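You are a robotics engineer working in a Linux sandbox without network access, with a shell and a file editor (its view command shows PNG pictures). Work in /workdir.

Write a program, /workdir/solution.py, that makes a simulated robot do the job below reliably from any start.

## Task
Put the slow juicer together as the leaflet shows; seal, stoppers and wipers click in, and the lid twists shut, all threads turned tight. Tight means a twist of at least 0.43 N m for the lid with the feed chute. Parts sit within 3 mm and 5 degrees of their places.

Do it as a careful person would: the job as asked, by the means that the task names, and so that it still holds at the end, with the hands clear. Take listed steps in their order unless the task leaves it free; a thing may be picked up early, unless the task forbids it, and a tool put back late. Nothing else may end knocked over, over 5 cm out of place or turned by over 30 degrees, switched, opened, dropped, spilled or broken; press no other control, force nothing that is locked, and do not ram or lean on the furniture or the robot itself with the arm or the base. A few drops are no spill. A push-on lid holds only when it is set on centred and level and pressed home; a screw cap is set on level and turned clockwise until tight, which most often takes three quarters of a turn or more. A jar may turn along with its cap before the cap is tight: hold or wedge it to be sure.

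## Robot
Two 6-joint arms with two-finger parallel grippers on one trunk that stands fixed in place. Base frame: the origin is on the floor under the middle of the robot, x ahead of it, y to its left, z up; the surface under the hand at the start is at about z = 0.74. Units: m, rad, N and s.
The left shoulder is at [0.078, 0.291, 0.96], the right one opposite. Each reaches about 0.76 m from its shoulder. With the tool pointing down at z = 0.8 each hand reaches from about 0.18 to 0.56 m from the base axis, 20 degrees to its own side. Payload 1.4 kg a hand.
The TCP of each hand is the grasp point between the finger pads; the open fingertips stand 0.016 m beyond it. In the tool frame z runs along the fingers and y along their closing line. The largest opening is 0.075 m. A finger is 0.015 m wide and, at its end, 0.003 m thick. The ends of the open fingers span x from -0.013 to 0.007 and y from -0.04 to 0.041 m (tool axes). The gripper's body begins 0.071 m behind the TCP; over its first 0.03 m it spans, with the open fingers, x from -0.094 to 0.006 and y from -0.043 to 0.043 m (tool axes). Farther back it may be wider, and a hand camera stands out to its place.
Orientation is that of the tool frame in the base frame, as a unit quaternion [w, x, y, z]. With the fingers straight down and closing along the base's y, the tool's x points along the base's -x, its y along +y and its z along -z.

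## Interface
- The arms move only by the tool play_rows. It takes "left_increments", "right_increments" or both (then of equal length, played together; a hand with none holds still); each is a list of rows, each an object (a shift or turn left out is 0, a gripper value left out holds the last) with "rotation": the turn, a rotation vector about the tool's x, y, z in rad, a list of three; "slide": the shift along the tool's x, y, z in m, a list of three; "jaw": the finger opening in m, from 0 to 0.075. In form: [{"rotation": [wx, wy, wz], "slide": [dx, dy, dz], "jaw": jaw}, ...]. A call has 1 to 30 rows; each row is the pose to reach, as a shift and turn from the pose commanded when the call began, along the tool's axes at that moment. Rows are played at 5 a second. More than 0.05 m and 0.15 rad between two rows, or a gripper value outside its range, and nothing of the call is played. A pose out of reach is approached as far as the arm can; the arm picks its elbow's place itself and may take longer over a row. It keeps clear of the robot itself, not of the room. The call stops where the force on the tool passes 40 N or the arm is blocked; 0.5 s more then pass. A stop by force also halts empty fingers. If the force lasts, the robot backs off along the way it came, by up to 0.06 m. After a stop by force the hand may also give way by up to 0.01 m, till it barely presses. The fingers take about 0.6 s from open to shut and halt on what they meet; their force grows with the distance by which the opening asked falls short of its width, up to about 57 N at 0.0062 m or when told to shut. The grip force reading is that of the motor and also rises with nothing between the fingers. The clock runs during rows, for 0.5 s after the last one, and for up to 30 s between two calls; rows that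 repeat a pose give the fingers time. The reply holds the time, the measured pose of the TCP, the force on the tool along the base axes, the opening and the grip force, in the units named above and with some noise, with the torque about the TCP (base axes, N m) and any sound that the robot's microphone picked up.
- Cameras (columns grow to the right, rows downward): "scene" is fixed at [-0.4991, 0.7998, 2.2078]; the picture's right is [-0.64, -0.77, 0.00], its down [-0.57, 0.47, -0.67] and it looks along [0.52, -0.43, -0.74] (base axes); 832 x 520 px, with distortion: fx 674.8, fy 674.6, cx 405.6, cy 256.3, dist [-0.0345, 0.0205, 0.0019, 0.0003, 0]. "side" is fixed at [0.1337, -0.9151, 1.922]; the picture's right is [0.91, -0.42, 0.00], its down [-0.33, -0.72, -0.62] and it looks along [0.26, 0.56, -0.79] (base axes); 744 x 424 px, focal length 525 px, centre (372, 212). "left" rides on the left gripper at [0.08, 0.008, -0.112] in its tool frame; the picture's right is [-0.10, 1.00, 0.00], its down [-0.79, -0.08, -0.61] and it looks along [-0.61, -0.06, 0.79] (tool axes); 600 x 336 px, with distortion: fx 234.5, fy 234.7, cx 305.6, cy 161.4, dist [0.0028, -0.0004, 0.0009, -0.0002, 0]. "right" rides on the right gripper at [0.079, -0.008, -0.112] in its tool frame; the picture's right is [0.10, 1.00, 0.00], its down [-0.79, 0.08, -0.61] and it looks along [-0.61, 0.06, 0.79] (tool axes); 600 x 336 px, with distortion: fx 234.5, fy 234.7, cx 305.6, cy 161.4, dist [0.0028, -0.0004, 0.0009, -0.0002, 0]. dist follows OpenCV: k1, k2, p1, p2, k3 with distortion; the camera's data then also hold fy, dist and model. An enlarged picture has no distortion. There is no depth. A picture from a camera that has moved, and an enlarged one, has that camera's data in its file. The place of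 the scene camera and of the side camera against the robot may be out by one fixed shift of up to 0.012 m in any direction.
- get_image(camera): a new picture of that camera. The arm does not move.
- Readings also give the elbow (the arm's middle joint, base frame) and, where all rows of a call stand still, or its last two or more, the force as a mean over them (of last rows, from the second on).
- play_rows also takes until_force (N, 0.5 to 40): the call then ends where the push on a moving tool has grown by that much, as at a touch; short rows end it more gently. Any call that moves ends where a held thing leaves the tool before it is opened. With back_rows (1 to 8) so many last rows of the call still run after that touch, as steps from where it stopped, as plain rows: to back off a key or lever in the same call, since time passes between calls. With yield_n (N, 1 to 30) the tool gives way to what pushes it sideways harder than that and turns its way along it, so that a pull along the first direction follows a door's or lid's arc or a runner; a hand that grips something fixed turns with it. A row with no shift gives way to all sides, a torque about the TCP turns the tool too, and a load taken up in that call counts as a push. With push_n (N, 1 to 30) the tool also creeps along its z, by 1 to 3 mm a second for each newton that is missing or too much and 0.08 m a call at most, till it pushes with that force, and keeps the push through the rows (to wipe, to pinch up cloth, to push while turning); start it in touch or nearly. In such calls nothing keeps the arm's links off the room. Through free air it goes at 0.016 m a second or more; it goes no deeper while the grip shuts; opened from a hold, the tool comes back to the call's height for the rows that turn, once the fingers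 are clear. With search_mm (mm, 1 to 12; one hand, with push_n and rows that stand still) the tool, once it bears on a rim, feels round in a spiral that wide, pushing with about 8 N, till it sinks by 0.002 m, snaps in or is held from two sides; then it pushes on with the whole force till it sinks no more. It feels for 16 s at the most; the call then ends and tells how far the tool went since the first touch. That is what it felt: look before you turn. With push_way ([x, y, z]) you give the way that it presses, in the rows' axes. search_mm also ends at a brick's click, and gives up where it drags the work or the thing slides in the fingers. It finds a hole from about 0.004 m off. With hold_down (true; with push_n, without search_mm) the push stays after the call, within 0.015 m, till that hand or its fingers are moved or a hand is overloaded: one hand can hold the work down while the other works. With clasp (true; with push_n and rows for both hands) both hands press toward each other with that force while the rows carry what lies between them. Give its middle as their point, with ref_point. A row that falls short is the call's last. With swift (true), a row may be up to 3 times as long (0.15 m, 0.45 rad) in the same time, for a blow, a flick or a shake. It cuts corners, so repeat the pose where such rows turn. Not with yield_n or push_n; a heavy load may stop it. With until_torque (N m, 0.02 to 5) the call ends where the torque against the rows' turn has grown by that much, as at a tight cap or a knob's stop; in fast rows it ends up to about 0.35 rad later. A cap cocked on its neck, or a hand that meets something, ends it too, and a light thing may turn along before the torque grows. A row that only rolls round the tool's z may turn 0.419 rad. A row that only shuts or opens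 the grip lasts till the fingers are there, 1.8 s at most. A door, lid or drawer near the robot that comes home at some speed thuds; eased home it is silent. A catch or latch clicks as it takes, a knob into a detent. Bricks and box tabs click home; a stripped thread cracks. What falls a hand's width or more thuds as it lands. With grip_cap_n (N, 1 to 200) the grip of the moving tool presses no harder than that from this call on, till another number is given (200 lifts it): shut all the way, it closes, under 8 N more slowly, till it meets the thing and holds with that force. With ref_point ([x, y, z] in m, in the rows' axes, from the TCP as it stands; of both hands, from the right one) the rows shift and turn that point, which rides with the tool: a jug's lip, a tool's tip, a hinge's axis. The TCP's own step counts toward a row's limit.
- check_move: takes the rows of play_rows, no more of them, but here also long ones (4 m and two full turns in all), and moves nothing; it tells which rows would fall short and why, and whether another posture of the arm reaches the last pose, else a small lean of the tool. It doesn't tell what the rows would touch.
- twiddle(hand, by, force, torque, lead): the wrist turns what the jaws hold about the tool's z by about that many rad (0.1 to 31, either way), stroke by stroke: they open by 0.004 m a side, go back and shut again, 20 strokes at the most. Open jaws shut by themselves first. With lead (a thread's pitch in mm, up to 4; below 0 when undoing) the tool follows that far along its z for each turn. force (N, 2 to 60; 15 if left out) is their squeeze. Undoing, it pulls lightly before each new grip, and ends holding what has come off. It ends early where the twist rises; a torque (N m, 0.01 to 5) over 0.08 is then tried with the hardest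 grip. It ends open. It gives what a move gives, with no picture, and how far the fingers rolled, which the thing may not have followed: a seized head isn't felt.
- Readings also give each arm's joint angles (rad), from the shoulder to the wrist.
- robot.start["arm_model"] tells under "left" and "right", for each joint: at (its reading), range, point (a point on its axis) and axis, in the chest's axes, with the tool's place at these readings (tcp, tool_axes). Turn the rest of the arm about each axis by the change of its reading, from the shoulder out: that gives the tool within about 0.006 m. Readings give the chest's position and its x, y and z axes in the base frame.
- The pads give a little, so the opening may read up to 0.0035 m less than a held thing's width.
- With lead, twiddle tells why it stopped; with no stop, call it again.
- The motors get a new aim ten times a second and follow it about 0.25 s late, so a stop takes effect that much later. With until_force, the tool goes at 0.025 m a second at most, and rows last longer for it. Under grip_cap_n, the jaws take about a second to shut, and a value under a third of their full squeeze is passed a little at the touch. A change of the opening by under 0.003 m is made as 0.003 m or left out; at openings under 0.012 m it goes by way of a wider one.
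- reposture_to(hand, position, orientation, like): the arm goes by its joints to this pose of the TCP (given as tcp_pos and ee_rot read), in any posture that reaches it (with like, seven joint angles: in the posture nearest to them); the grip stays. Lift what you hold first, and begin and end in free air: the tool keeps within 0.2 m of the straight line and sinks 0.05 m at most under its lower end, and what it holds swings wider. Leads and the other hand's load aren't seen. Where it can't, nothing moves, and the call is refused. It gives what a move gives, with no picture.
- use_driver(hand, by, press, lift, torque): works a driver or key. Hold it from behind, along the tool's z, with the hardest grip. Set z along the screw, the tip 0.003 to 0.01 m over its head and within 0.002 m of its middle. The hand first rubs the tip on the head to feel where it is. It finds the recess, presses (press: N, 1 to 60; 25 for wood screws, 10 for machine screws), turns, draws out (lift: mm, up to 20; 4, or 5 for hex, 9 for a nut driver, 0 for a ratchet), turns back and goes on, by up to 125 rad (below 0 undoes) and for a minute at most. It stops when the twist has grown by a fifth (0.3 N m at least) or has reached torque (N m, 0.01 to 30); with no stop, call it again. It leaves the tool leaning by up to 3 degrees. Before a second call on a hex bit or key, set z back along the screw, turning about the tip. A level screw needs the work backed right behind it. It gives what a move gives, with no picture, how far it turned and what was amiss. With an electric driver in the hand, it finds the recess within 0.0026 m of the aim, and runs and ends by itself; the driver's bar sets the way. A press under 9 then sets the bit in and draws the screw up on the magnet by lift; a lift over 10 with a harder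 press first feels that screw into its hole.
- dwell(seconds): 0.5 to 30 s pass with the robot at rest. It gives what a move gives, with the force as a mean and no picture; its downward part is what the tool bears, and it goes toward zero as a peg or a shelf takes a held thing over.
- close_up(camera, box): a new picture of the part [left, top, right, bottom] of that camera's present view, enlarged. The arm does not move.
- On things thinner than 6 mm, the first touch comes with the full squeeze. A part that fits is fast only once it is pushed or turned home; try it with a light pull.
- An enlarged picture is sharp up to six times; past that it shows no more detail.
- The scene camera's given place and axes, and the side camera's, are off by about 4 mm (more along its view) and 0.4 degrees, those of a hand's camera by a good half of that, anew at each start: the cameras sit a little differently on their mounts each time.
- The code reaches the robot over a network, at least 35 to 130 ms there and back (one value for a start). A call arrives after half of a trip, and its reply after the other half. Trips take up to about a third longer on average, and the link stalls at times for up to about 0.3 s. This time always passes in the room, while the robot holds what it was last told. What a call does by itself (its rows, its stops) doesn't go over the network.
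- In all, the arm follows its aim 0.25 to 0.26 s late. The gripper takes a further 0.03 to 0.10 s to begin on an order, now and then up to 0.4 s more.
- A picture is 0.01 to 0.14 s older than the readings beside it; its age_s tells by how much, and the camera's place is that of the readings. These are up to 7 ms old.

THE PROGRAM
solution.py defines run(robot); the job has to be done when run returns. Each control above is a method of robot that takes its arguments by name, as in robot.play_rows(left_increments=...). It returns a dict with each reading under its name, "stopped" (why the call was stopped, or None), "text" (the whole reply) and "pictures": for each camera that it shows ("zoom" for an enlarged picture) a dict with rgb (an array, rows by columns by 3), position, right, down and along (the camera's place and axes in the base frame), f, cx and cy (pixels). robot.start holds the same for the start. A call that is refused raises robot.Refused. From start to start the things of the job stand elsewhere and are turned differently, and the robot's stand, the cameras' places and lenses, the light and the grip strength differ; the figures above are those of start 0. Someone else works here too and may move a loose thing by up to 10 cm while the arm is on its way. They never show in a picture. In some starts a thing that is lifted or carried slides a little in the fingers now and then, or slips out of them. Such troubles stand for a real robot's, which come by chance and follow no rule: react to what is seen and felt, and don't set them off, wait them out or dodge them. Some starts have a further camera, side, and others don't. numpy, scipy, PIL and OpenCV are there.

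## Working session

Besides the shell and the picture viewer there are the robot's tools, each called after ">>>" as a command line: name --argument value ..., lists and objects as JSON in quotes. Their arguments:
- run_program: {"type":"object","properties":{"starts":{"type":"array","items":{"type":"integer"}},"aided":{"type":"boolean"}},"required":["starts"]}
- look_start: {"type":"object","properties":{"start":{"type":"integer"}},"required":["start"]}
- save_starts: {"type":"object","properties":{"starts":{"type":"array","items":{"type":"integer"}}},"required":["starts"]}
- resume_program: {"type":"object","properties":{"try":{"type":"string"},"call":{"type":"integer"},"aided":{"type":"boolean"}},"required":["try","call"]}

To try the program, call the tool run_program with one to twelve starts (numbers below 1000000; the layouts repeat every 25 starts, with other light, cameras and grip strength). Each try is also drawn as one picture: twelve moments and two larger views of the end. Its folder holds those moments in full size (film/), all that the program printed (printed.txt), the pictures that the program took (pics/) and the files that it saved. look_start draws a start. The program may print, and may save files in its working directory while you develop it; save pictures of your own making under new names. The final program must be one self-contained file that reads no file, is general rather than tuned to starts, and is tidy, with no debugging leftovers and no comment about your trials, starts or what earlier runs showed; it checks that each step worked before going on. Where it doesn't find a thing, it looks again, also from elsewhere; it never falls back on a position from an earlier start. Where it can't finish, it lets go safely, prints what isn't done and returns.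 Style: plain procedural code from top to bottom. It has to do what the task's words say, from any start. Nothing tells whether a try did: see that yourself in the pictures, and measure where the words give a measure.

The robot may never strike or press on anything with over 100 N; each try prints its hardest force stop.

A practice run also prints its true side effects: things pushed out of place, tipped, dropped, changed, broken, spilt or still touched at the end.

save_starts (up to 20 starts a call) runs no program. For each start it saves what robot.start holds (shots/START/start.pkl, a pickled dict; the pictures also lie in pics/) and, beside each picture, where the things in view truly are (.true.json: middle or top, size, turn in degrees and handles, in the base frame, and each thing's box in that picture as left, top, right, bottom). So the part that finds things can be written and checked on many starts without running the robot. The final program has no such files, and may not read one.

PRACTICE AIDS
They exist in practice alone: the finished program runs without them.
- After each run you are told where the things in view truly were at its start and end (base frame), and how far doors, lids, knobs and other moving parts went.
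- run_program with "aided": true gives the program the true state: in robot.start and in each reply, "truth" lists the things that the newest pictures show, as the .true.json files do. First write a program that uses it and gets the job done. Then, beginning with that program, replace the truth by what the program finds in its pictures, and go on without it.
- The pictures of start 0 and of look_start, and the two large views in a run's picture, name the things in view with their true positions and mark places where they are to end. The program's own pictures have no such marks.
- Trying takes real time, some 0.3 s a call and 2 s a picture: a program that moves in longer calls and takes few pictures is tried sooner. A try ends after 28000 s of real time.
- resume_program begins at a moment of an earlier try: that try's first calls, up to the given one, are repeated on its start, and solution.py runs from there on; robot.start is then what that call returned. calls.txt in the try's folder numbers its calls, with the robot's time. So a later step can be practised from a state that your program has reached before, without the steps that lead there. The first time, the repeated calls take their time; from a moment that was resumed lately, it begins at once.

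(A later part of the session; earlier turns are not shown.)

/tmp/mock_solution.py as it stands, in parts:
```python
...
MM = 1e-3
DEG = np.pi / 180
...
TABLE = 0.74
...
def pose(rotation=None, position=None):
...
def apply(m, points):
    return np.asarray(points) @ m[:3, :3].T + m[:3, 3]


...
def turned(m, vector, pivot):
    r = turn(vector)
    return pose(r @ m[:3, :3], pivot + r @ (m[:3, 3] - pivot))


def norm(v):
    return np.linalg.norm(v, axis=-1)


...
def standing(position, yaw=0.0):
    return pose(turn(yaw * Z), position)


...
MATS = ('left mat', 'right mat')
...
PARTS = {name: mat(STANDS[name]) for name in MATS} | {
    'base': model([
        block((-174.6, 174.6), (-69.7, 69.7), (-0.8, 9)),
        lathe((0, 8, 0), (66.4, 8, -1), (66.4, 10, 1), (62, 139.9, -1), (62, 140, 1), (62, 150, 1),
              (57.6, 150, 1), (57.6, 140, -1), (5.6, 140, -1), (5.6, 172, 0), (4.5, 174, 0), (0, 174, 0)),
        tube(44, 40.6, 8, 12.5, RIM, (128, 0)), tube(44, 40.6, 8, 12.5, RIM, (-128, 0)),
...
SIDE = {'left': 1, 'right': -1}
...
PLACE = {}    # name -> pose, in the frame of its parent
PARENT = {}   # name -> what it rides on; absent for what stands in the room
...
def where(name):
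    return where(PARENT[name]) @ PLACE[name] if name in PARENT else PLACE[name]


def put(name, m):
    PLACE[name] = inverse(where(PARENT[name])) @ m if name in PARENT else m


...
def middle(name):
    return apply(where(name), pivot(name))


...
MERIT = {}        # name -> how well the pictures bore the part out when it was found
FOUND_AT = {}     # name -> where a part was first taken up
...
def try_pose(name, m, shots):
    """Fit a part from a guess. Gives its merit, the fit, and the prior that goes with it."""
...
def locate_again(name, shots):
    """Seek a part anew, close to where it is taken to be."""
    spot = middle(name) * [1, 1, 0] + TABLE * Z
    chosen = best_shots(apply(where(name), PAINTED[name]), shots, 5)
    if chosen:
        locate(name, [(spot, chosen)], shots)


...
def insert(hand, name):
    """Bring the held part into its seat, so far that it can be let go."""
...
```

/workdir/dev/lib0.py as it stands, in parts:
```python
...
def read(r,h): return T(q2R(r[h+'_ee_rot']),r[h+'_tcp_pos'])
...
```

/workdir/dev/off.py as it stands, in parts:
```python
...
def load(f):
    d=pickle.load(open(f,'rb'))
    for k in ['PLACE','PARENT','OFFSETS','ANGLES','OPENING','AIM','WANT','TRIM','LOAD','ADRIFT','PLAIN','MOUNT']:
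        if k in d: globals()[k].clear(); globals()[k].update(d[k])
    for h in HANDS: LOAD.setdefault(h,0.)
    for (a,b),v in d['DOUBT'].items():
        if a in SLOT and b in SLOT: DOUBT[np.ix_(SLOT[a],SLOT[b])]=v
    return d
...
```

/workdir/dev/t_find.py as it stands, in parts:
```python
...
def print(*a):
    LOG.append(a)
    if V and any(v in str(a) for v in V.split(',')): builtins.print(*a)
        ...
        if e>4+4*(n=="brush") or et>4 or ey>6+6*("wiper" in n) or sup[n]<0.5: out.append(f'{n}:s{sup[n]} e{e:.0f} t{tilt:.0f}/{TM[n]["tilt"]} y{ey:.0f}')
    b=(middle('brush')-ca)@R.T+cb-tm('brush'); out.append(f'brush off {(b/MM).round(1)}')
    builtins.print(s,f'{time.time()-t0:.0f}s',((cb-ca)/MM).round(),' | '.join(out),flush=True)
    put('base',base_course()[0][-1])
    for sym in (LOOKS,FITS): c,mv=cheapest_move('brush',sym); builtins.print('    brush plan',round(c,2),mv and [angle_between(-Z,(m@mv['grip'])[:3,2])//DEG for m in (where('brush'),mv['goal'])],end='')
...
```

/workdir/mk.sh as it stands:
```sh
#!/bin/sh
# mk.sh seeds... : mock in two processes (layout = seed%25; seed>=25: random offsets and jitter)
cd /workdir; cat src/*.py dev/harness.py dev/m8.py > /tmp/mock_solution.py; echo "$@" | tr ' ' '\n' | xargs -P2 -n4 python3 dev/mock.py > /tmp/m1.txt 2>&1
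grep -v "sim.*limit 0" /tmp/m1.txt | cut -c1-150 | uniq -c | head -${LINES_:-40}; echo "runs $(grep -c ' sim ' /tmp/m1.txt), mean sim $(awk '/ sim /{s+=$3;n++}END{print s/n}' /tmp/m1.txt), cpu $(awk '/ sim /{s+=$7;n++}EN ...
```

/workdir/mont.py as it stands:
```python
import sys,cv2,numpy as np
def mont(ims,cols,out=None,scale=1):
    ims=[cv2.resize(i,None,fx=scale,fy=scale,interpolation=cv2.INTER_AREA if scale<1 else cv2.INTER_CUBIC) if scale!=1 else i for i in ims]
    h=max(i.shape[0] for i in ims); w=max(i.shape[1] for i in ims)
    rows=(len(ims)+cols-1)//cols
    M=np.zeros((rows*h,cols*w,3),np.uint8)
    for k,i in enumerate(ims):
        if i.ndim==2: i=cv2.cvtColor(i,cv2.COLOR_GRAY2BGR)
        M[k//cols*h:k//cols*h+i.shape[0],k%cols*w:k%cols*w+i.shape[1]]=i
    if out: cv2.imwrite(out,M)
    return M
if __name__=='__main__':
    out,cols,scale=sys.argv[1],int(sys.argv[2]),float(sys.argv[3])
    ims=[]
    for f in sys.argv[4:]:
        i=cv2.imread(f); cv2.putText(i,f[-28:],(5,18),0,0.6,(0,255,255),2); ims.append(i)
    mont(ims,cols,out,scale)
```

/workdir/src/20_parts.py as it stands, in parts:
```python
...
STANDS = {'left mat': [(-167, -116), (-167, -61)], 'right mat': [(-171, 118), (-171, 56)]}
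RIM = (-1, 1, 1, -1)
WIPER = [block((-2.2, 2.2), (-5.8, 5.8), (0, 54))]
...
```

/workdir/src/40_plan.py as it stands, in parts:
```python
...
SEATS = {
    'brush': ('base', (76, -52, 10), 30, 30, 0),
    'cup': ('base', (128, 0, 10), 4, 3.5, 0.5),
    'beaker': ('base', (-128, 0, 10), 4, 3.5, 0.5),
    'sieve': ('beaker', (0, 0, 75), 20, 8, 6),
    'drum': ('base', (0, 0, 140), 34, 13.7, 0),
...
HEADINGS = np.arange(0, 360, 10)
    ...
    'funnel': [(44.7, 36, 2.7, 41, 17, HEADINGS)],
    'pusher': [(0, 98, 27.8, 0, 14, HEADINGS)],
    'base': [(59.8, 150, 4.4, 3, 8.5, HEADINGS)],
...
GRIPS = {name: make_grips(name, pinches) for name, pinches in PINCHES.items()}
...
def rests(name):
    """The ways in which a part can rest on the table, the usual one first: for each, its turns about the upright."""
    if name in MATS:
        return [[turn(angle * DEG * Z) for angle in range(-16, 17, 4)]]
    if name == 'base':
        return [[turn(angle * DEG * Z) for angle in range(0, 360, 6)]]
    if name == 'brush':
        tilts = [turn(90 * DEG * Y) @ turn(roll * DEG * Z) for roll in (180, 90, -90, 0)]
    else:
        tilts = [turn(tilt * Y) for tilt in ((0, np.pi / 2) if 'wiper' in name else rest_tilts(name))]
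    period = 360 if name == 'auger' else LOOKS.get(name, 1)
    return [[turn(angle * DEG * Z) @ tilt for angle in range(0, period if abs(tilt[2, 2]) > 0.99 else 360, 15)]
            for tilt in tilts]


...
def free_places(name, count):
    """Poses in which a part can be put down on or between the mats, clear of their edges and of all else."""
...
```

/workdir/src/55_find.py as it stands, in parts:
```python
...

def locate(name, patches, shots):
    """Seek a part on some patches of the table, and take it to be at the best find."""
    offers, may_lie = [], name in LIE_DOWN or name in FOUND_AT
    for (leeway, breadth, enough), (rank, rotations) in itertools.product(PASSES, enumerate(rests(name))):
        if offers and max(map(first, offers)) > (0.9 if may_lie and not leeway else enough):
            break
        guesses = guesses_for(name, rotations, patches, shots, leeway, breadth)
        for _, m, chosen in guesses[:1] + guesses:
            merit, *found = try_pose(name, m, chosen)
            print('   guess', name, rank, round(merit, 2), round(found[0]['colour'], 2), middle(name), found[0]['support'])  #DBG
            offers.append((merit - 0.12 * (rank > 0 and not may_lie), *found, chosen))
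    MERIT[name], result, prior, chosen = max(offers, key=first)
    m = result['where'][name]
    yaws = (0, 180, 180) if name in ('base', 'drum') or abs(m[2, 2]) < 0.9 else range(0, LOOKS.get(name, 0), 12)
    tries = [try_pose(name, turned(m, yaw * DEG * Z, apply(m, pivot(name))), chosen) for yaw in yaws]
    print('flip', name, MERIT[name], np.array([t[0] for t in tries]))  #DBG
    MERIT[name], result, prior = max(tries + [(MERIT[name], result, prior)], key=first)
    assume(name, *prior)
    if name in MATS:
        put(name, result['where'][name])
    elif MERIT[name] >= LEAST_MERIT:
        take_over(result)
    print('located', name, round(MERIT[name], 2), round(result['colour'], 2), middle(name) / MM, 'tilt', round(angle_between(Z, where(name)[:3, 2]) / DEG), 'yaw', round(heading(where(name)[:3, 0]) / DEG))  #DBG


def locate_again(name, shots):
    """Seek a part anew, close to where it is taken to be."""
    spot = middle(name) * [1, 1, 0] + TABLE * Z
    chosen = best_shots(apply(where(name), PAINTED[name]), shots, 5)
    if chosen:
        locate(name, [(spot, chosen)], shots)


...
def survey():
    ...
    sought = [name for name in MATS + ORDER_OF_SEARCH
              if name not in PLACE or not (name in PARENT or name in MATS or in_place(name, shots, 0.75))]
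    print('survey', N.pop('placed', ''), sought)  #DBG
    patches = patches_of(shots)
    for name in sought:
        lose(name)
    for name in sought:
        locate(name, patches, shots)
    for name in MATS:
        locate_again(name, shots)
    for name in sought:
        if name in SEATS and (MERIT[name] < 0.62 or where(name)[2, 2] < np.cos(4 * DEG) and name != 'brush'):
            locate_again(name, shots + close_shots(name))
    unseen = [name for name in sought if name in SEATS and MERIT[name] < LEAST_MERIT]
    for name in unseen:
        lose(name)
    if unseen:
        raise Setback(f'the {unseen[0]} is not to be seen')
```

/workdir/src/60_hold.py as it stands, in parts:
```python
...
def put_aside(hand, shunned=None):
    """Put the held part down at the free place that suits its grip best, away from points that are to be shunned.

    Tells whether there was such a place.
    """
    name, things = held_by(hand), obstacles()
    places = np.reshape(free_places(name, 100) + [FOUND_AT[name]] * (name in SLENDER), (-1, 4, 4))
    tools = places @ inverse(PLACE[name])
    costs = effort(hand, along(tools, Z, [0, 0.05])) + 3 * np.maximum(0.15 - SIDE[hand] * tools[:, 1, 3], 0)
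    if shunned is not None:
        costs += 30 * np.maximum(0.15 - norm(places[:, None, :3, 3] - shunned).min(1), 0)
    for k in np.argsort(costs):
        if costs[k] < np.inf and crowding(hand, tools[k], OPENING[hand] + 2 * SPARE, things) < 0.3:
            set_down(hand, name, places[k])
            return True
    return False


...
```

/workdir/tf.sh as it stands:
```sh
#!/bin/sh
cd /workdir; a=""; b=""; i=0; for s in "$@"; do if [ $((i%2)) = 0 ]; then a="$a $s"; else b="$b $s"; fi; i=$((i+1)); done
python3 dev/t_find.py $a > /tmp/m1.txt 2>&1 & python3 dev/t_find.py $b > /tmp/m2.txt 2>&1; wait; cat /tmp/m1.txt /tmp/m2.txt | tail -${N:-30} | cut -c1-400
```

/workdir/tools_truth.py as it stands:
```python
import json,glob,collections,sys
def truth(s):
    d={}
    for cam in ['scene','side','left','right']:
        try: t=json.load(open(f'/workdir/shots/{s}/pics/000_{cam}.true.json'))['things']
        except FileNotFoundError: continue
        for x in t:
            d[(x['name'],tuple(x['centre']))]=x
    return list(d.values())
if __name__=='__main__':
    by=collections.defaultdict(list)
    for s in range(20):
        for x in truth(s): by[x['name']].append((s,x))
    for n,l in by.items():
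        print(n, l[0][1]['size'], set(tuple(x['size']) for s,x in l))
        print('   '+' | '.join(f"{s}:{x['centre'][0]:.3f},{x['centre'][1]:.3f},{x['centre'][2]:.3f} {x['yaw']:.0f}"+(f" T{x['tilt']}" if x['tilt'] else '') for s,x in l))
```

```bash
cd /workdir && cat dev/tour.py; cat src/35_fit.py | grep -v '#DBG' | sed -n 1,175p
```

```text
"""exec this: offline access to saved tours"""
exec(open('/workdir/dev/off.py').read())
from tools_truth import truth
STARTS=[25,26,27,28,29,30,31,32,33,41,42,43]
def load_tour(s,cams=('scene','side'),tags=('parked',None)):
    DOUBT[:]=0; load(f'/workdir/tours/{s}_state.pkl'); S=dict(TRUNK=TRUNK,PALM=PALM,LENS=LENS,LINK=LINK,KNUCKLE=KNUCKLE,F1=FINGERS[1],F2=FINGERS[-1]); out=[]
    for d in pickle.load(open(f'/workdir/tours/{s}_shots.pkl','rb')):
        if d['tag'] in tags and (d['tag'] is None or d['camera'] in cams):
            sh=make_shot(dict(rgb=cv2.imdecode(d['jpg'],1)[...,::-1].copy(),f=d['f'],cx=d['centre'][0],cy=d['centre'][1]),'scene')
            sh.update(camera=d['camera'],robot=[(S[k],m,g) for k,m,g in d['robot']]); out.append(sh)
    for c in('scene','side'):
        if c not in cams: PLAIN.pop(c)
    return out
def true_middles(s):
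    out={}; w=[]
    for t in truth(s%25):
        n=NAMES.get(t['name'])
        if n: out[n]=t
        else: w.append(t)
    for k,t in enumerate(sorted(w,key=lambda t:t['centre'][1])): out[f'wiper {k+1}']=t
    return out
def upright(sh):
    im=sh['rgb'][...,::-1]; return (im[::-1,::-1] if sh_flip(sh) else im).copy()

# ---------------------------------------------------------------- fitting models to pictures

OPEN_HAND = dict(FINGERS[1], solids=[], middle=np.zeros(3), creases=np.vstack(
    [FINGERS[side]['creases'] + np.eye(13)[1] * side * WIDEST / 2 for side in (1, -1)]))
MODELS = PARTS | dict.fromkeys(HANDS, OPEN_HAND)
OPENING = dict.fromkeys(HANDS, WIDEST)
DICE = np.random.default_rng(0)


def robot_in_view(camera):
    """The robot's solids that may hide things from a camera: each with the camera's pose in it, and a margin."""
    solids = [(TRUNK, np.eye(4), 0.0)] if camera not in PARENT else []
    for hand in HANDS:
        own = PARENT.get(camera) == hand
        solids += [(part, m, (1 if own else 2.5) * MM) for part, m in hand_solids(where(hand), OPENING[hand])]
        if not own:
            solids += [(part, m, 5 * MM) for part, m in [(LENS, where(hand))] + arm_solids(hand, ANGLES[hand])]
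    return [(part, inverse(m) @ where(camera), margin) for part, m, margin in solids]


def blank_shot(picture, camera):
    return {'camera': camera, 'f': picture['f'], 'centre': np.array([picture['cx'], picture['cy']]),
            'size': np.array(picture['rgb'].shape[1::-1]), 'robot': robot_in_view(camera)}


def make_shot(picture, camera):
    """An undistorted picture in brightness and two colour channels, with its level of grain."""
    mix = np.array([[0.45, 0.65, 0.35], [0.8, -0.8, 0.0], [0.35, 0.35, -0.7]], np.float32)
    image = cv2.GaussianBlur(cv2.transform(picture['rgb'].astype(np.float32), mix), (0, 0), 0.9)
    grain = np.percentile(norm(image[2::3, ::3] - image[:-2:3, ::3]), 35) / 2
    return dict(blank_shot(picture, camera), rgb=picture['rgb'], image=image, grain=grain, fields={})


def project(shot, points):
    p = apply(inverse(where(shot['camera'])), points)
    return shot['centre'] + shot['f'] * p[..., :2] / np.maximum(p[..., 2:], 1e-3), p[..., 2]


def scale_at(shot, name):
    return shot['f'] / max(project(shot, middle(name))[1], 0.07)


def behind_robot(shot, points):
    local = apply(inverse(where(shot['camera'])), points)
    hidden = np.zeros(len(points), bool)
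    for solid, camera, margin in shot['robot']:
        hidden[~hidden] = hides(solid, apply(camera, local[~hidden]), camera[:3, 3], margin)
    return hidden


def edge_points(shot, name, rough=False):
    """The part's edge points that the picture should show: in its frame, as pixels, and the pixels' normals.

    If rough, only some of them, whatever the picture's frame and other things cut off.
    """
    part, m, eye = MODELS[name], where(name), where(shot['camera'])[:3, 3]
    local_eye = apply(inverse(m), eye)
    points, along, outward = outline(part, local_eye)
    pixels, depth = project(shot, apply(m, points))
    keep = (depth > 0.02) & (pixels > 4).all(1) & (pixels < shot['size'] - 5).all(1)
    if rough:
        keep = np.arange(len(points)) % (len(points) // 90 + 1) == 0
    if part['clear'] < 2:
        keep[keep] = ~hides(part, (points + 0.4 * MM * outward)[keep], local_eye)
    if name in PARTS and not rough:
        lifted = apply(m, points + 0.6 * MM * outward + 1.5 * MM * unit(local_eye - points))
        for other in PLACE:
            if other != name and other in PARTS and (name == 'base' or not PARTS[other]['clear']) and keep.any():
                back = inverse(where(other))
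                keep[keep] = ~hides(PARTS[other].get('stands', PARTS[other]), apply(back, lifted[keep]), apply(back, eye))
        keep[keep] = ~behind_robot(shot, apply(m, points[keep]))
    points, pixels = points[keep], pixels[keep]
    tangent = unit(project(shot, apply(m, points + 0.1 * MM * along[keep]))[0] - pixels)
    return points, pixels, tangent[:, ::-1] * [1, -1]


def edges_across(shot, pixels, normals, reach):
    """The strongest edges within reach along each normal: their offsets and strengths (0 to 1)."""
    offsets = np.arange(-reach - 2, reach + 3, dtype=np.float32)
    line = pixels[:, None] + offsets[:, None] * normals[:, None]
    colour = 0
    for aside in (-3, -1.5, 0, 1.5, 3):
        at = (line + aside * normals[:, None, ::-1] * [1, -1]).astype(np.float32)
        colour = colour + cv2.remap(shot['image'], at, None, cv2.INTER_LINEAR, borderMode=cv2.BORDER_REPLICATE)
    slope = norm(colour[:, 2:] - colour[:, :-2]).astype(np.float32) / 10
    before, here, after = slope[:, :-2], slope[:, 1:-1], slope[:, 2:]
    floor = 1.3 * shot['grain'] + 0.25
    strength = here ** 2 / (here ** 2 + floor ** 2 * 2) * np.sqrt(here / (here + 5 * floor))
    strength *= np.minimum(1, 1.6 * here / (cv2.dilate(slope, np.ones((1, 9), np.uint8))[:, 1:-1] + 1e-6))
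    strength *= (here > before) & (here >= after)
    exact = offsets[2:-2] + np.clip(0.5 * (after - before) / (2 * here - before - after + 1e-6), -0.5, 0.5)
    best = np.argsort(-strength, 1)[:, :6]
    return np.take_along_axis(exact, best, 1), np.take_along_axis(strength, best, 1)


def scan(shot, name, reach):
    """Gather the picture's edges near the model's."""
    points, pixels, normals = edge_points(shot, name)
    if len(points) < 6:
        return None
    scale = scale_at(shot, name)
    offsets, strengths = edges_across(shot, pixels, normals, int(np.clip(reach * scale, 5, 45)))
    return dict(shot=shot, name=name, points=points, pixels=pixels, normals=normals, scale=scale,
                offsets=offsets, strengths=strengths)


def match(s, width):
    """Soft choice among the edges near each model point: the miss in pixels, its weight, and the support."""
    world = apply(where(s['name']), s['points'])
    gap = s['offsets'] - ((project(s['shot'], world)[0] - s['pixels']) * s['normals']).sum(1)[:, None]
    likely = s['strengths'] * np.exp(-0.5 * gap ** 2 / max((width * s['scale']) ** 2, 0.64 + (0.2 * MM * s['scale']) ** 2))
    total = likely.sum(1)
    return world, (likely * gap).sum(1) / (total + 1e-9), total / (total + 0.2), likely.max(1)


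def pixel_slopes(nodes, shot, name, world, normals):
    """How the errors of the nodes move the pixels of a thing's points along their normals."""
    camera = where(shot['camera'])
    p = apply(inverse(camera), world)
    pulls = np.c_[normals, -(normals * p[:, :2]).sum(1) / p[:, 2]] * shot['f'] / p[:, 2:]
    return slopes_of(nodes, name, shot['camera'], world, pulls @ camera[:3, :3].T)


def edge_field(shot, shrink):
    """The picture's edges, made smaller, as cosine and sine of twice their direction."""
    if shrink not in shot['fields']:
        small = cv2.resize(shot['image'], None, fx=1 / shrink, fy=1 / shrink, interpolation=cv2.INTER_AREA)
        gx, gy = (cv2.Sobel(small, -1, *k, scale=1 / 8) for k in ((1, 0), (0, 1)))
        xx, yy, xy = (gx * gx).sum(2), (gy * gy).sum(2), (gx * gy).sum(2)
        power = xx + yy
        level = 0.7 * power + 0.3 * cv2.dilate(power, np.ones((5, 5), np.uint8)) + (1.2 + shot['grain']) ** 2
        shot['fields'][shrink] = cv2.GaussianBlur(np.dstack([xx - yy, 2 * xy]) / level[..., None], (0, 0), 0.8)
    return shot['fields'][shrink]


def agreement(shot, columns, rows, normals, shrink):
    """How well each row of pixels lies on edges across the normals, in the picture made smaller."""
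    nx, ny = normals.T.astype(np.float32)
    found = cv2.remap(edge_field(shot, shrink), (columns + 0.5) / shrink - 0.5, (rows + 0.5) / shrink - 0.5, cv2.INTER_LINEAR)
    return found.reshape(len(rows), -1) @ np.stack([nx * nx - ny * ny, 2 * nx * ny], 1).ravel() / len(nx)


def search(shot, name, nodes, doubt):
    """Sample the ways in which the doubt can move a thing's outline, coarse to fine, for the one that suits best.

    Gives how the nodes' errors move the outline's points along their normals, and how far these have to move.
    """
    points, pixels, normals = edge_points(shot, name)
    pick = np.linspace(0, len(points) - 1, min(len(points), 150)).astype(int)
    world, pixels, normals = apply(where(name), points[pick]), pixels[pick], normals[pick]
    slopes = np.stack([pixel_slopes(nodes, shot, name, world, 0 * normals + axis) for axis in np.eye(2)], 1)
    values, vectors = np.linalg.eigh(doubt)
    modes, sizes, _ = np.linalg.svd(slopes.reshape(-1, len(doubt)) @ vectors * np.sqrt(values.clip(0)), False)
    modes, sizes = (modes * sizes).T[:6].astype(np.float32), sizes[:6] / np.sqrt(len(pick))
    scale = scale_at(shot, name)
    finest = max(1.25, 0.4 * MM * scale)
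    blur = max(finest, min(sizes[0] / 3, scale * MODELS[name]['radius'] / 8))
    samples = 1.4 * DICE.standard_normal((4000 if sizes[0] > 2 * finest else 800, 6), np.float32)
    while True:
        moves = (samples @ modes).reshape(len(samples), -1, 2)
        scores = agreement(shot, *(moves[..., k] + np.float32(pixels[:, k]) for k in (0, 1)), normals, round(blur))
        scores *= 1 - 0.008 * (samples ** 2).sum(1)
        if blur < 0.7 * finest:
            break
        steps = DICE.standard_normal((30, 40, 6)) * np.minimum(0.7, 0.7 * blur / (sizes + 1e-9))
        samples = (samples[np.argsort(-scores)[:40]] + steps).reshape(-1, 6).astype(np.float32)
        blur /= 1.5
    trust = np.clip(scores.max() / 0.12 - 1, 0, 1) / np.sqrt(len(pick) / 10) / (0.8 * MM * scale)
    return trust * np.einsum('nij,ni->nj', slopes, normals), trust * (moves[np.argmax(scores)] * normals).sum(1)


def fit(views):
    """The poses that lay the models' edges on those of the pictures; views are (shot, name) pairs.
```

```bash
cd /workdir && python3 - <<'E'
import sys,numpy as np
sys.path.insert(0,'/workdir'); from tools_truth import truth
np.set_printoptions(precision=3,suppress=True,linewidth=200)
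R=[]
for s in range(25):
    tr=truth(s); w=min([t for t in tr if t['name']=='silicone wiper'],key=lambda t:t['centre'][1]); b=[t for t in tr if 'brush' in t['name']][0]; base=np.array([t for t in tr if 'base' in t['name']][0]['centre'][:2]); row=list(base)
    for n,t,a,o in(('left mat',w,90,(167,116)),('right mat',b,0,(171,-68))):
        an=np.radians(t['yaw']+a); c=np.array(t['centre'][:2])+np.array([[np.cos(an),-np.sin(an)],[np.sin(an),np.cos(an)]])@o/1000; row+=[*c,*(c-base),np.degrees(an)]
    R.append(row)
R=np.array(R); print(R.min(0)); print(R.max(0))
E
python3 - <<'E'
import sys; sys.path.insert(0,'/workdir')
from dev.ed import *
sub('55',"""    if name in MATS:
        return points[:, 1] * SIDE[name.split()[0]] > 0
""","""    if name in MATS:
        return norm((points - middle('base') - [0, 0.33 * SIDE[name.split()[0]], 0])[:, :2]) < 0.26
""")
sub('55','''def locate(name, patches, shots):
    """Seek a part on some patches of the table, and take it to be at the best find."""''','''def hints_for(mat):
    """Poses of a mat that are worth a try: its present one, and those that bring its stands under their parts."""
    names, spot = IN_STANDS[mat]
    known = [middle(name) * [1, 1, 0] + TABLE * Z for name in names if name in PLACE and name not in FOUND_AT]
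    yaws = (-8, 0, 8) * (len(known) == len(names))
    return [where(mat)] + [standing(np.mean(known, 0), yaw * DEG) @ pose(None, -MM * np.r_[spot, 0]) for yaw in yaws]


def locate(name, patches, shots, hints=()):
    """Seek a part on some patches of the table and at some poses, and take it to be at the best find."""''')
sub('55',"""    MERIT[name], result, prior, chosen = max(offers, key=first)
    m = result""","""    MERIT[name], result, prior, chosen = max(offers, key=first)
    tries = [try_pose(name, m, chosen) for m in hints]
    m = result""")
sub('55',"    tries = [try_pose(name, turned(m, yaw","    tries += [try_pose(name, turned(m, yaw")
sub('55',"        locate(name, [(spot, chosen)], shots)","        locate(name, [(spot, chosen)], shots, hints_for(name) if name in MATS else ())")
sub('55',"""    for name in MATS:
        locate_again(name, shots)
""","""    for mat in MATS:
        before = middle(mat)
        locate_again(mat, shots)
        for name in sought if norm(middle(mat) - before) > 0.01 else ():
            if name in SEATS and norm(middle(name) - middle(mat)) < 0.3:
                locate_again(name, shots)
""")
sub('20',"""RIM = (-1, 1, 1, -1)""","""# mat -> the parts that come in its stands, and their middle
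IN_STANDS = {'left mat': (('wiper 1', 'wiper 2'), (-167, -88.5)), 'right mat': (('brush',), (-171, 68))}
RIM = (-1, 1, 1, -1)""")
E
V='mat' timeout 300 python3 dev/t_find.py 20 | cut -c1-200
```

```text
[ 0.382 -0.111  0.41   0.27  -0.103  0.288 -4.     0.421 -0.449 -0.071 -0.447 -8.   ]
[ 0.602  0.081  0.59   0.452  0.044  0.404  9.     0.57  -0.265  0.053 -0.307  7.   ]
survey  ['left mat', 'right mat', 'sieve', 'cup', 'strainer', 'funnel', 'auger', 'seal', 'juice stopper', 'pulp stopper', 'brush', 'wiper 1', 'wiper 2', 'frame', 'pusher', 'beaker', 'drum', 'lid']
   guess left mat 0 0.71 0.44 [0.53 0.42 0.75] [0.48 0.57 0.58 0.57 0.62 0.48 0.68 0.7 ]
   guess left mat 0 0.7 0.45 [0.53 0.42 0.75] [0.41 0.52 0.51 0.5  0.58 0.72 0.71 0.62]
flip left mat 0.7077888430674716 []
located left mat 0.71 0.44 [527.05 421.35 751.17] tilt 0 yaw 0
   guess right mat 0 0.5 0.34 [ 0.57 -0.26  0.75] [0.49 0.25 0.39 0.48 0.47 0.38 0.29 0.41]
   guess right mat 0 0.54 0.36 [ 0.57 -0.26  0.75] [0.57 0.54 0.42 0.37 0.39 0.53 0.26 0.43]
   guess right mat 0 0.52 0.35 [ 0.57 -0.26  0.75] [0.46 0.28 0.51 0.45 0.36 0.32 0.42 0.45]
   guess right mat 0 0.49 0.36 [ 0.57 -0.26  0.75] [0.49 0.39 0.22 0.4  0.44 0.28 0.33 0.45]
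   guess right mat 0 0.51 0.34 [ 0.57 -0.26  0.75] [0.42 0.36 0.47 0.41 0.3  0.47 0.48 0.28]
   guess right mat 0 0.47 0.37 [ 0.57 -0.26  0.75] [0.46 0.4  0.49 0.25 0.43 0.31 0.38 0.31]
   guess right mat 0 0.33 0.15 [ 0.6  -0.39  0.75] [0.3  0.32 0.28 0.31 0.26 0.14]
flip right mat 0.5387079582042092 []
located right mat 0.54 0.36 [ 538.87 -267.63  752.49] tilt 1 yaw -2
   guess left mat 0 0.7 0.47 [0.53 0.42 0.75] [0.67 0.65 0.5  0.59 0.42 0.57 0.44 0.61]
   guess left mat 0 0.77 0.46 [0.53 0.42 0.75] [0.77 0.55 0.46 0.76 0.73 0.54 0.61 0.59]
flip left mat 0.7661567922445138 [0.7  0.76 0.77 0.77]
located left mat 0.77 0.46 [525.6  418.89 750.08] tilt 0 yaw 0
   guess right mat 0 0.58 0.32 [ 0.54 -0.27  0.75] [0.55 0.68 0.36 0.45 0.59 0.36 0.59 0.21]
   guess right mat 0 0.58 0.32 [ 0.54 -0.27  0.75] [0.6  0.59 0.37 0.66 0.56 0.46 0.21 0.33]
flip right mat 0.5822361834777766 [0.59 0.58 0.58 0.27]
located right mat 0.59 0.34 [ 537.55 -267.06  750.83] tilt 1 yaw -1
20 80s [ 0.  2. -0.] brush off [ 0.4 -0.2 -3.9]
    brush plan 3.23 [np.float64(20.0), np.float64(69.0)]    brush plan 2.36 [np.float64(20.0), np.float64(69.0)]
```

```bash
cd /workdir && python3 - <<'E'
import sys; sys.path.insert(0,'/workdir')
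from dev.ed import *
sub('55',"return norm((points - middle('base') - [0, 0.33 * SIDE[name.split()[0]], 0])[:, :2]) < 0.26","return np.abs((points - middle('base'))[:, 1] - 0.37 * SIDE[name.split()[0]]) < 0.18")
s=open('dev/t_find.py').read()
s=s.replace("    b=(middle('brush')","""    for n,t,a,o in(('left mat',TM['wiper 1'],90,(167,116)),('right mat',TM['brush'],0,(171,-68))):
        c=apply(standing([*t['centre'][:2],TABLE],(t['yaw']+a)*DEG),np.r_[o,0]*MM); out.append(f"{n}:{sup[n]} e{norm(((middle(n)-ca)@R.T+cb-c)[:2])/MM:.0f}")
    b=(middle('brush')""")
s=s[:s.index("    put('base'")]
open('dev/t_find.py','w').write(s)
E
nproc; timeout 570 ./tf.sh 20 20 20 20 116 113 101 67 138 53 112 66
```

```text
2
20 83s [ 0.  2. -0.] left mat:0.77 e2 | right mat:0.59 e2 | brush off [ 0.4 -0.2 -3.9]
20 83s [ 1.  2. -0.] left mat:0.78 e1 | right mat:0.6 e2 | brush off [ 0.3 -0.5 -3.9]
116 59s [-3.  0. -0.] left mat:0.76 e2 | right mat:0.7 e1 | brush off [-0.1 -1.5 -3.5]
101 54s [-2.  1. -0.] wiper 2:s0.9 e1 t0/0 y12 | left mat:0.84 e1 | right mat:0.79 e1 | brush off [ 0.6 -0.4 -3.2]
138 36s [-2. -0. -0.] left mat:0.84 e2 | right mat:0.71 e1 | brush off [-0.2 -0.7 -4. ]
112 37s [-0. -1. -0.] brush:s0.88 e3 t85/90 y1 | left mat:0.82 e3 | right mat:0.66 e2 | brush off [ 0.3  1.3 -3.1]
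20 82s [ 0.  2. -0.] left mat:0.77 e2 | right mat:0.59 e2 | brush off [ 0.4 -0.2 -3.9]
20 82s [ 1.  2. -0.] left mat:0.78 e1 | right mat:0.6 e2 | brush off [ 0.3 -0.5 -3.9]
113 44s [-2. -1. -0.] left mat:0.85 e3 | right mat:0.76 e1 | brush off [-0.6 -0.1 -2.4]
67 89s [-6.  1. -0.] left mat:0.79 e1 | right mat:0.74 e2 | brush off [ 0.1 -0.7 -3.6]
Traceback (most recent call last):
  File "/workdir/dev/t_find.py", line 15, in <module>
    shots=load_tour(s,CAMS); t0=time.time(); LOG.clear(); find_all(shots); TM=true_middles(s); sup={a[1]:a[2] for a in LOG if a[0]=='located'}
  File "<string>", line 6, in load_tour
  File "<string>", line 7, in load
FileNotFoundError: [Errno 2] No such file or directory: '/workdir/tours/53_state.pkl'
```

```bash
cd /workdir && timeout 570 ./mk.sh 20 45 70 95 120 145 21 46 71 96 22 47 23 48 24 49 74 38 43 68; for s in 20 45 70 95 120 145 21 46 71 96 22 47 23 48 24 49 74 38 43 68; do echo $s $(grep -h 'course' /tmp/mock/000_start$s/log.txt | tail -1 | cut -d' ' -f6-) $(grep -h 'PART.*seat False' /tmp/mock/000_start$s/log.txt | cut -d' ' -f4-5 | sed 's/^/VIA:/') $(grep -h 'direct' /tmp/mock/000_start$s/log.txt | awk '$NF>3.5||$NF=="inf"{printf "%s%s:%.1f ",$4,(NF>5?$5:""),$NF}'); done
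```

```text
      2 20 made room
      1 45 made room
      1 45 the hands cannot get at the seal
      1 FAILED KeyError: 'seal'
      2 70 made room
      2 95 made room
      2 120 made room
      2 145 made room
      1 48 the hands cannot get at the pulp stopper
      1 FAILED KeyError: 'pulp stopper'
      1 74 the hands cannot get at the pusher
      1 FAILED KeyError: 'pusher'
      1 43 made room
      1 68 made room
runs 20, mean sim 926.5, cpu 33.85
20 [0.37 0.09] -90.0
45 [0.57 0.1 ] -90.0 brush:0.0 seal:0.0 seal:0.0
70 [0.37 0.09] -90.0
95 [0.36 0.09] -70.0
120 [0.37 0.09] -90.0
145 [0.35 0.09] -90.0
21 [ 0.45 -0.01] -90.0 VIA:seal left seal:0.0
46 [ 0.45 -0.01] -90.0 VIA:seal left seal:0.0
71 [ 0.45 -0.01] -90.0 VIA:seal left seal:0.0
96 [ 0.45 -0.01] -90.0 VIA:seal left seal:0.0
22 [0.32 0.07] -90.0
47 [0.32 0.07] -90.0
23 [0.32 0.04] -90.0
48 [0.32 0.04] -90.0 pulpstopper:0.0 pulpstopper:0.0
24 [ 0.33 -0.07] -90.0 VIA:pusher right pusher:4.2
49 [ 0.33 -0.07] -90.0 VIA:pusher right pusher:3.7
74 [ 0.33 -0.07] -90.0 pusher:0.0 pusher:0.0
38 [0.31 0.01] -70.0 brush:8.2
43 [0.39 0.05] -90.0
68 [0.37 0.04] -80.0
```

```bash
cd /workdir && grep -h 'course\|MAKE\|offsets' /tmp/mock/000_start45/log.txt | cut -c1-200; cat > /tmp/t.py <<'E'
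exec(open('/workdir/dev/off.py').read())
from tools_truth import truth
for s,name in ((45,'seal'),(48,'pulp stopper'),(74,'pusher')):
    load(f'/tmp/mock/000_start{s}/fail1.pkl')
    print(s,name,name in PLACE,[(t['centre'],t['tilt']) for t in truth(s%25) if name in t['name']], 'base',where('base')[:2,3])
    print({n:middle(n)[:2].round(3).tolist() for n in PLACE if n in PARTS and n not in PARENT})
E
python3 /tmp/t.py; grep -h 'offsets' /tmp/mock/000_start{48,74}/log.txt
```

```text
[2 2] offsets [array([-0.23, -0.31,  0.07,  2.53, -0.45,  0.79]), array([-0.3 , -0.34, -0.11, -2.98, -4.38,  0.19])] [0.5  0.05] -164.39938937049945
[11 17] course 5.1 0.3 [0.57 0.1 ] -90.0
[11 17] MAKE ROOM pulp stopper -4.781959092513086 left
[28 46] course 5.1 2.7 [0.57 0.1 ] -90.0
[49 83] course 4.4 2.7 [0.57 0.1 ] -90.0
45 seal False [([0.334, 0.523, 0.76], 0)] base [0.57 0.1 ]
{'left mat': [0.524, 0.421], 'right mat': [0.536, -0.265], 'base': [0.571, 0.097], 'wiper 1': [0.357, 0.36], 'wiper 2': [0.357, 0.305], 'juice stopper': [0.464, 0.205], 'pulp stopper': [0.378, 0.243], 'frame': [0.463, 0.554], 'strainer': [0.483, 0.4], 'auger': [0.36, -0.383], 'lid': [0.739, -0.162], 'funnel': [0.669, -0.352], 'pusher': [0.528, -0.411]}
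48 pulp stopper False [([0.285, 0.249, 0.754], 66)] base [0.32 0.04]
{'left mat': [0.474, 0.421], 'right mat': [0.475, -0.3], 'base': [0.322, 0.037], 'wiper 1': [0.307, 0.36], 'wiper 2': [0.303, 0.279], 'frame': [0.4, 0.487], 'strainer': [0.43, 0.345], 'auger': [0.498, -0.439], 'lid': [0.675, -0.19], 'funnel': [0.625, -0.357], 'pusher': [0.402, -0.427]}
74 pusher False [([0.397, -0.633, 0.762], 85)] base [ 0.32 -0.07]
{'left mat': [0.476, 0.271], 'right mat': [0.482, -0.418], 'base': [0.325, -0.069]}
[2 2] offsets [array([-0.15,  0.67,  0.1 ,  4.22,  0.49, -3.06]), array([ 0.17, -0.53, -0.02, -2.23,  4.02,  1.7 ])] [0.49 0.07] -105.72786132209198
[2 2] offsets [array([ 0.12,  0.1 ,  0.37, -0.69, -2.59, -0.96]), array([ 0.5 , -0.16,  0.04,  1.06,  0.75, -3.17])] [ 0.45 -0.1 ] -8.746818358621741
```

```bash
cd /workdir && python3 - <<'E'
import sys; sys.path.insert(0,'/workdir')
from dev.ed import *
sub('60',"free_places(name, 100)","free_places(name, 400)")
sub('40',"    'pusher': [(0, 98, 27.8, 0, 14, HEADINGS)],","    'pusher': [(0, 98, 27.8, 0, 14, HEADINGS), (0, 20, 36, 180, 20, HEADINGS)],")
E
cat > /tmp/t.py <<'E'
exec(open('/workdir/dev/off.py').read())
print(np.degrees(GRIPS['pusher']['tilt']).round(), GRIPS['pusher']['width'])
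E
python3 /tmp/t.py; timeout 570 ./mk.sh 45 74 99 124 149 174 199 224 170 195 220 245;  for s in 45 74 99 124 149 174 199 224 170 195 220 245; do echo $s $(grep -h 'course' /tmp/mock/000_start$s/log.txt | tail -1 | cut -d' ' -f6-) $(grep -h 'PART.*seat False' /tmp/mock/000_start$s/log.txt | cut -d' ' -f4-5 | sed 's/^/VIA:/') $(grep -h 'via' /tmp/mock/000_start$s/log.txt | cut -d' ' -f4- | cut -c1-22); done
```

```text
[-80. -75. -70. -65. -60. -55. -50. -45. -40. -35. -30. -25. -20. -15. -10.  -5.   0.   5.  10.  15.  20.  25.  30.  35.  40.  45.  50.  55.  60.  65.  70.  75.  80. -80. -75. -70. -65. -60. -55.
 -50. -45. -40. -35. -30. -25. -20. -15. -10.  -5.   0.   5.  10.  15.  20.  25.  30.  35.  40.  45.  50.  55.  60.  65.  70.  75.  80.] [0.03 0.03 0.03 0.03 0.03 0.03 0.03 0.03 0.03 0.03 0.03 0.03 0.03 0.03 0.03 0.03 0.03 0.03 0.03 0.03 0.03 0.03 0.03 0.03 0.03 0.03 0.03 0.03 0.03 0.03 0.03 0.03 0.03 0.04 0.04 0.04 0.04 0.04 0.04
 0.04 0.04 0.04 0.04 0.04 0.04 0.04 0.04 0.04 0.04 0.04 0.04 0.04 0.04 0.04 0.04 0.04 0.04 0.04 0.04 0.04 0.04 0.04 0.04 0.04 0.04 0.04]
      2 45 made room
      2 170 made room
      1 170 the hands cannot get at the lid
      1 FAILED KeyError: 'lid'
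      2 195 made room
      2 220 made room
      2 245 made room
runs 12, mean sim 977.25, cpu 31.6667
45 [0.37 0.09] -90.0
74 [ 0.33 -0.07] -90.0 VIA:pusher right pusher 3.5213783476728
99 [ 0.34 -0.07] -90.0 VIA:pusher right pusher 3.3473097301885
124 [ 0.33 -0.07] -90.0 VIA:pusher right pusher 3.5516122250303
149 [ 0.33 -0.07] -90.0
174 [ 0.34 -0.07] -90.0 VIA:pusher right brush 3.04888767074631 pusher 3.5311566495782
199 [ 0.33 -0.07] -90.0
224 [ 0.32 -0.08] -90.0
170 [0.37 0.09] -90.0 lid inf None lid inf None
195 [0.37 0.09] -90.0
220 [0.37 0.09] -90.0
245 [0.37 0.09] -90.0
```

```bash
cd /workdir; grep -l "wiper" runs/04[45]*/printed.txt | while read f; do echo $f; cut -c1-110 $f | tail -14; done; timeout 400 python3 dev/t_lie.py 14 wiper_1
```

```text
runs/044_start101/printed.txt
GAVE UP ('wiper 2',)
DONE 2096.3
runs/044_start104/printed.txt
GAVE UP ('wiper 2',)
DONE 1949.6
runs/045_start112/printed.txt
[1278] setback: no grip brings the pulp stopper to its place
[1412] setback: the hands cannot get at the pulp stopper
[1600] setback: the pulp stopper does not sit in its place
[1847] setback: the pulp stopper does not sit in its place
GAVE UP ('juice stopper', 'pulp stopper')
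[2093] setback: let fall on purpose: wiper 2
[2188] setback: the wiper 2 is not to be seen
[2288] setback: the hands cannot get at the wiper 2
[2394] setback: the hands cannot get at the wiper 2
[2487] setback: the hands cannot get at the wiper 2
[2591] setback: the hands cannot get at the wiper 2
[2696] setback: the hands cannot get at the wiper 2
GAVE UP ('wiper 2',)
DONE 3103.8
wiper 1        tilt    0 ddddddxdddxddd 0.9
wiper 1        tilt   90 vxxxvxxdxxdxvx 0.8
```

```bash
cd /workdir && for r in 044_start101 044_start104 045_start112; do echo == $r; awk '/fall on purpose: wiper/{f=1} f' runs/$r/log.txt | grep -m28 'Setback\|located wiper\|PART\|width\|via wiper\|GAVE' | cut -c1-150; done
```

```text
== 044_start101
[1321 1212] Setback: let fall on purpose: wiper 2.
[1419 1286] located wiper 2 0.59 0.05 [296.66  87.37 767.27] tilt 0 yaw 17
[1430 1305] located wiper 2 0.47 0.02 [291.16 108.07 766.84] tilt 1 yaw 15
[1430 1305] via wiper 2 inf None
[1430 1305] Setback: the hands cannot get at the wiper 2.
[1524 1373] via wiper 2 inf None
[1524 1373] Setback: the hands cannot get at the wiper 2.
[1618 1443] via wiper 2 inf None
[1618 1443] Setback: the hands cannot get at the wiper 2.
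[1712 1512] via wiper 2 inf None
[1712 1512] Setback: the hands cannot get at the wiper 2.
[1806 1583] via wiper 2 inf None
[1806 1583] Setback: the hands cannot get at the wiper 2.
[1900 1654] via wiper 2 inf None
[1900 1654] Setback: the hands cannot get at the wiper 2.
[1903 1665] PART strainer left seat True tilts [25. 24.] [ 0.32 -0.01  0.9 ] [0. 0. 1.]
[1931 1683] width 4.0 3.2 52.2
[1974 1720] PART auger right seat True tilts [38. 50.] [ 0.32 -0.01  0.91] [-0.  0.  1.]
[2000 1738] width 15.6 15.1 51.8
[2041 1774] PART lid right seat True tilts [29. 30.] [ 0.32 -0.01  0.95] [-0. -0.  1.]
[2069 1794] width 44.8 45.4 52.5
[2070 1796] Setback: a hand was stopped.
[2170 1868] PART lid right seat True tilts [29. 30.] [ 0.32 -0.01  0.95] [-0. -0.  1.]
[2200 1894] width 44.8 44.8 52.1
[2275 1953] width 44.6
[2306 1988] PART funnel right seat True tilts [30. 41.] [ 0.32 -0.01  1.01] [-0. -0.  1.]
[2331 2003] width 2.7 1.1 51.9
[2371 2039] PART pusher right seat True tilts [40. 39.] [ 0.32 -0.01  0.96] [-0.  0.  1.]
== 044_start104
[984 926] Setback: let fall on purpose: wiper 1.
[1063 987] located wiper 1 0.9 0.15 [262.03 172.94 774.51] tilt 1 yaw 90
[1063 987] PART wiper 1 right seat True tilts [25. 25.] [ 0.32 -0.05  0.92] [-0. -0.  1.]
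[1096 1021] width 11.6 11.299999999999999 51.2
[1163 1094] PART wiper 2 right seat True tilts [25. 24.] [ 0.32 -0.15  0.92] [-0.  0.  1.]
[1183 1102] Setback: the wiper 2 is not where it was.
[1263 1167] located wiper 2 0.95 0.21 [309.69 170.09 750.29] tilt 90 yaw -156
[1273 1186] located wiper 2 0.96 0.28 [309.7  170.07 750.29] tilt 90 yaw -155
[1273 1186] via wiper 2 inf None
[1273 1186] Setback: the hands cannot get at the wiper 2.
[1355 1247] via wiper 2 inf None
[1355 1247] Setback: the hands cannot get at the wiper 2.
[1437 1312] via wiper 2 inf None
[1437 1312] Setback: the hands cannot get at the wiper 2.
[1525 1378] via wiper 2 inf None
[1525 1378] Setback: the hands cannot get at the wiper 2.
[1619 1448] via wiper 2 inf None
[1619 1448] Setback: the hands cannot get at the wiper 2.
[1707 1512] via wiper 2 inf None
[1707 1512] Setback: the hands cannot get at the wiper 2.
[1710 1520] PART strainer left seat True tilts [35. 34.] [ 0.32 -0.1   0.9 ] [-0. -0.  1.]
[1736 1537] width 4.0 3.8 51.0
[1779 1575] PART auger right seat True tilts [24. 25.] [ 0.32 -0.1   0.91] [-0. -0.  1.]
[1804 1590] width 15.6 14.9 50.7
[1844 1626] PART lid right seat True tilts [44. 45.] [ 0.32 -0.1   0.95] [-0. -0.  1.]
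[1873 1648] width 44.8 44.3 51.2
[1944 1705] width 44.1
[1972 1737] PART funnel right seat True tilts [42. 42.] [ 0.32 -0.1   1.01] [-0. -0.  1.]
== 045_start112
[2093 2086] Setback: let fall on purpose: wiper 2.
[2178 2158] located wiper 2 0.39 0.01 [ 278.  -210.   749.9] tilt 90 yaw 90
[2188 2198] located wiper 2 0.35 0.0 [ 237.26 -160.87  741.63] tilt 99 yaw 121
[2188 2198] Setback: the wiper 2 is not to be seen.
[2276 2269] located wiper 2 0.92 0.15 [382.06 128.47 747.17] tilt 89 yaw 98
[2288 2296] located wiper 2 0.85 0.19 [381.48 129.94 750.79] tilt 90 yaw 98
[2288 2296] via wiper 2 inf None
[2288 2296] Setback: the hands cannot get at the wiper 2.
[2382 2370] located wiper 2 0.92 0.14 [381.81 128.99 748.49] tilt 90 yaw 97
[2394 2396] located wiper 2 0.84 0.19 [381.72 129.11 749.21] tilt 90 yaw 97
[2394 2396] via wiper 2 inf None
[2394 2396] Setback: the hands cannot get at the wiper 2.
[2476 2462] located wiper 2 0.54 0.0 [257.38  33.92 772.48] tilt 2 yaw 69
[2487 2495] located wiper 2 0.59 0.01 [252.46  42.42 747.87] tilt 95 yaw -121
[2487 2495] via wiper 2 inf None
[2487 2495] Setback: the hands cannot get at the wiper 2.
[2581 2570] located wiper 2 0.48 0.0 [256.65  27.65 780.77] tilt 4 yaw 107
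[2591 2614] located wiper 2 0.75 0.01 [253.27  13.65 745.26] tilt 90 yaw -3
[2591 2614] via wiper 2 inf None
[2591 2614] Setback: the hands cannot get at the wiper 2.
[2685 2684] located wiper 2 0.48 0.0 [256.72  23.84 776.81] tilt 3 yaw 92
[2696 2732] located wiper 2 0.71 0.01 [252.55  59.05 742.12] tilt 92 yaw -23
[2696 2732] via wiper 2 inf None
[2696 2732] Setback: the hands cannot get at the wiper 2.
[2699 2738] PART strainer left seat True tilts [25. 25.] [0.32 0.03 0.9 ] [0. 0. 1.]
[2728 2760] width 4.0 3.2 51.2
[2769 2800] PART auger right seat True tilts [25. 24.] [0.32 0.03 0.91] [0. 0. 1.]
[2794 2816] width 15.6 14.8 50.9
```

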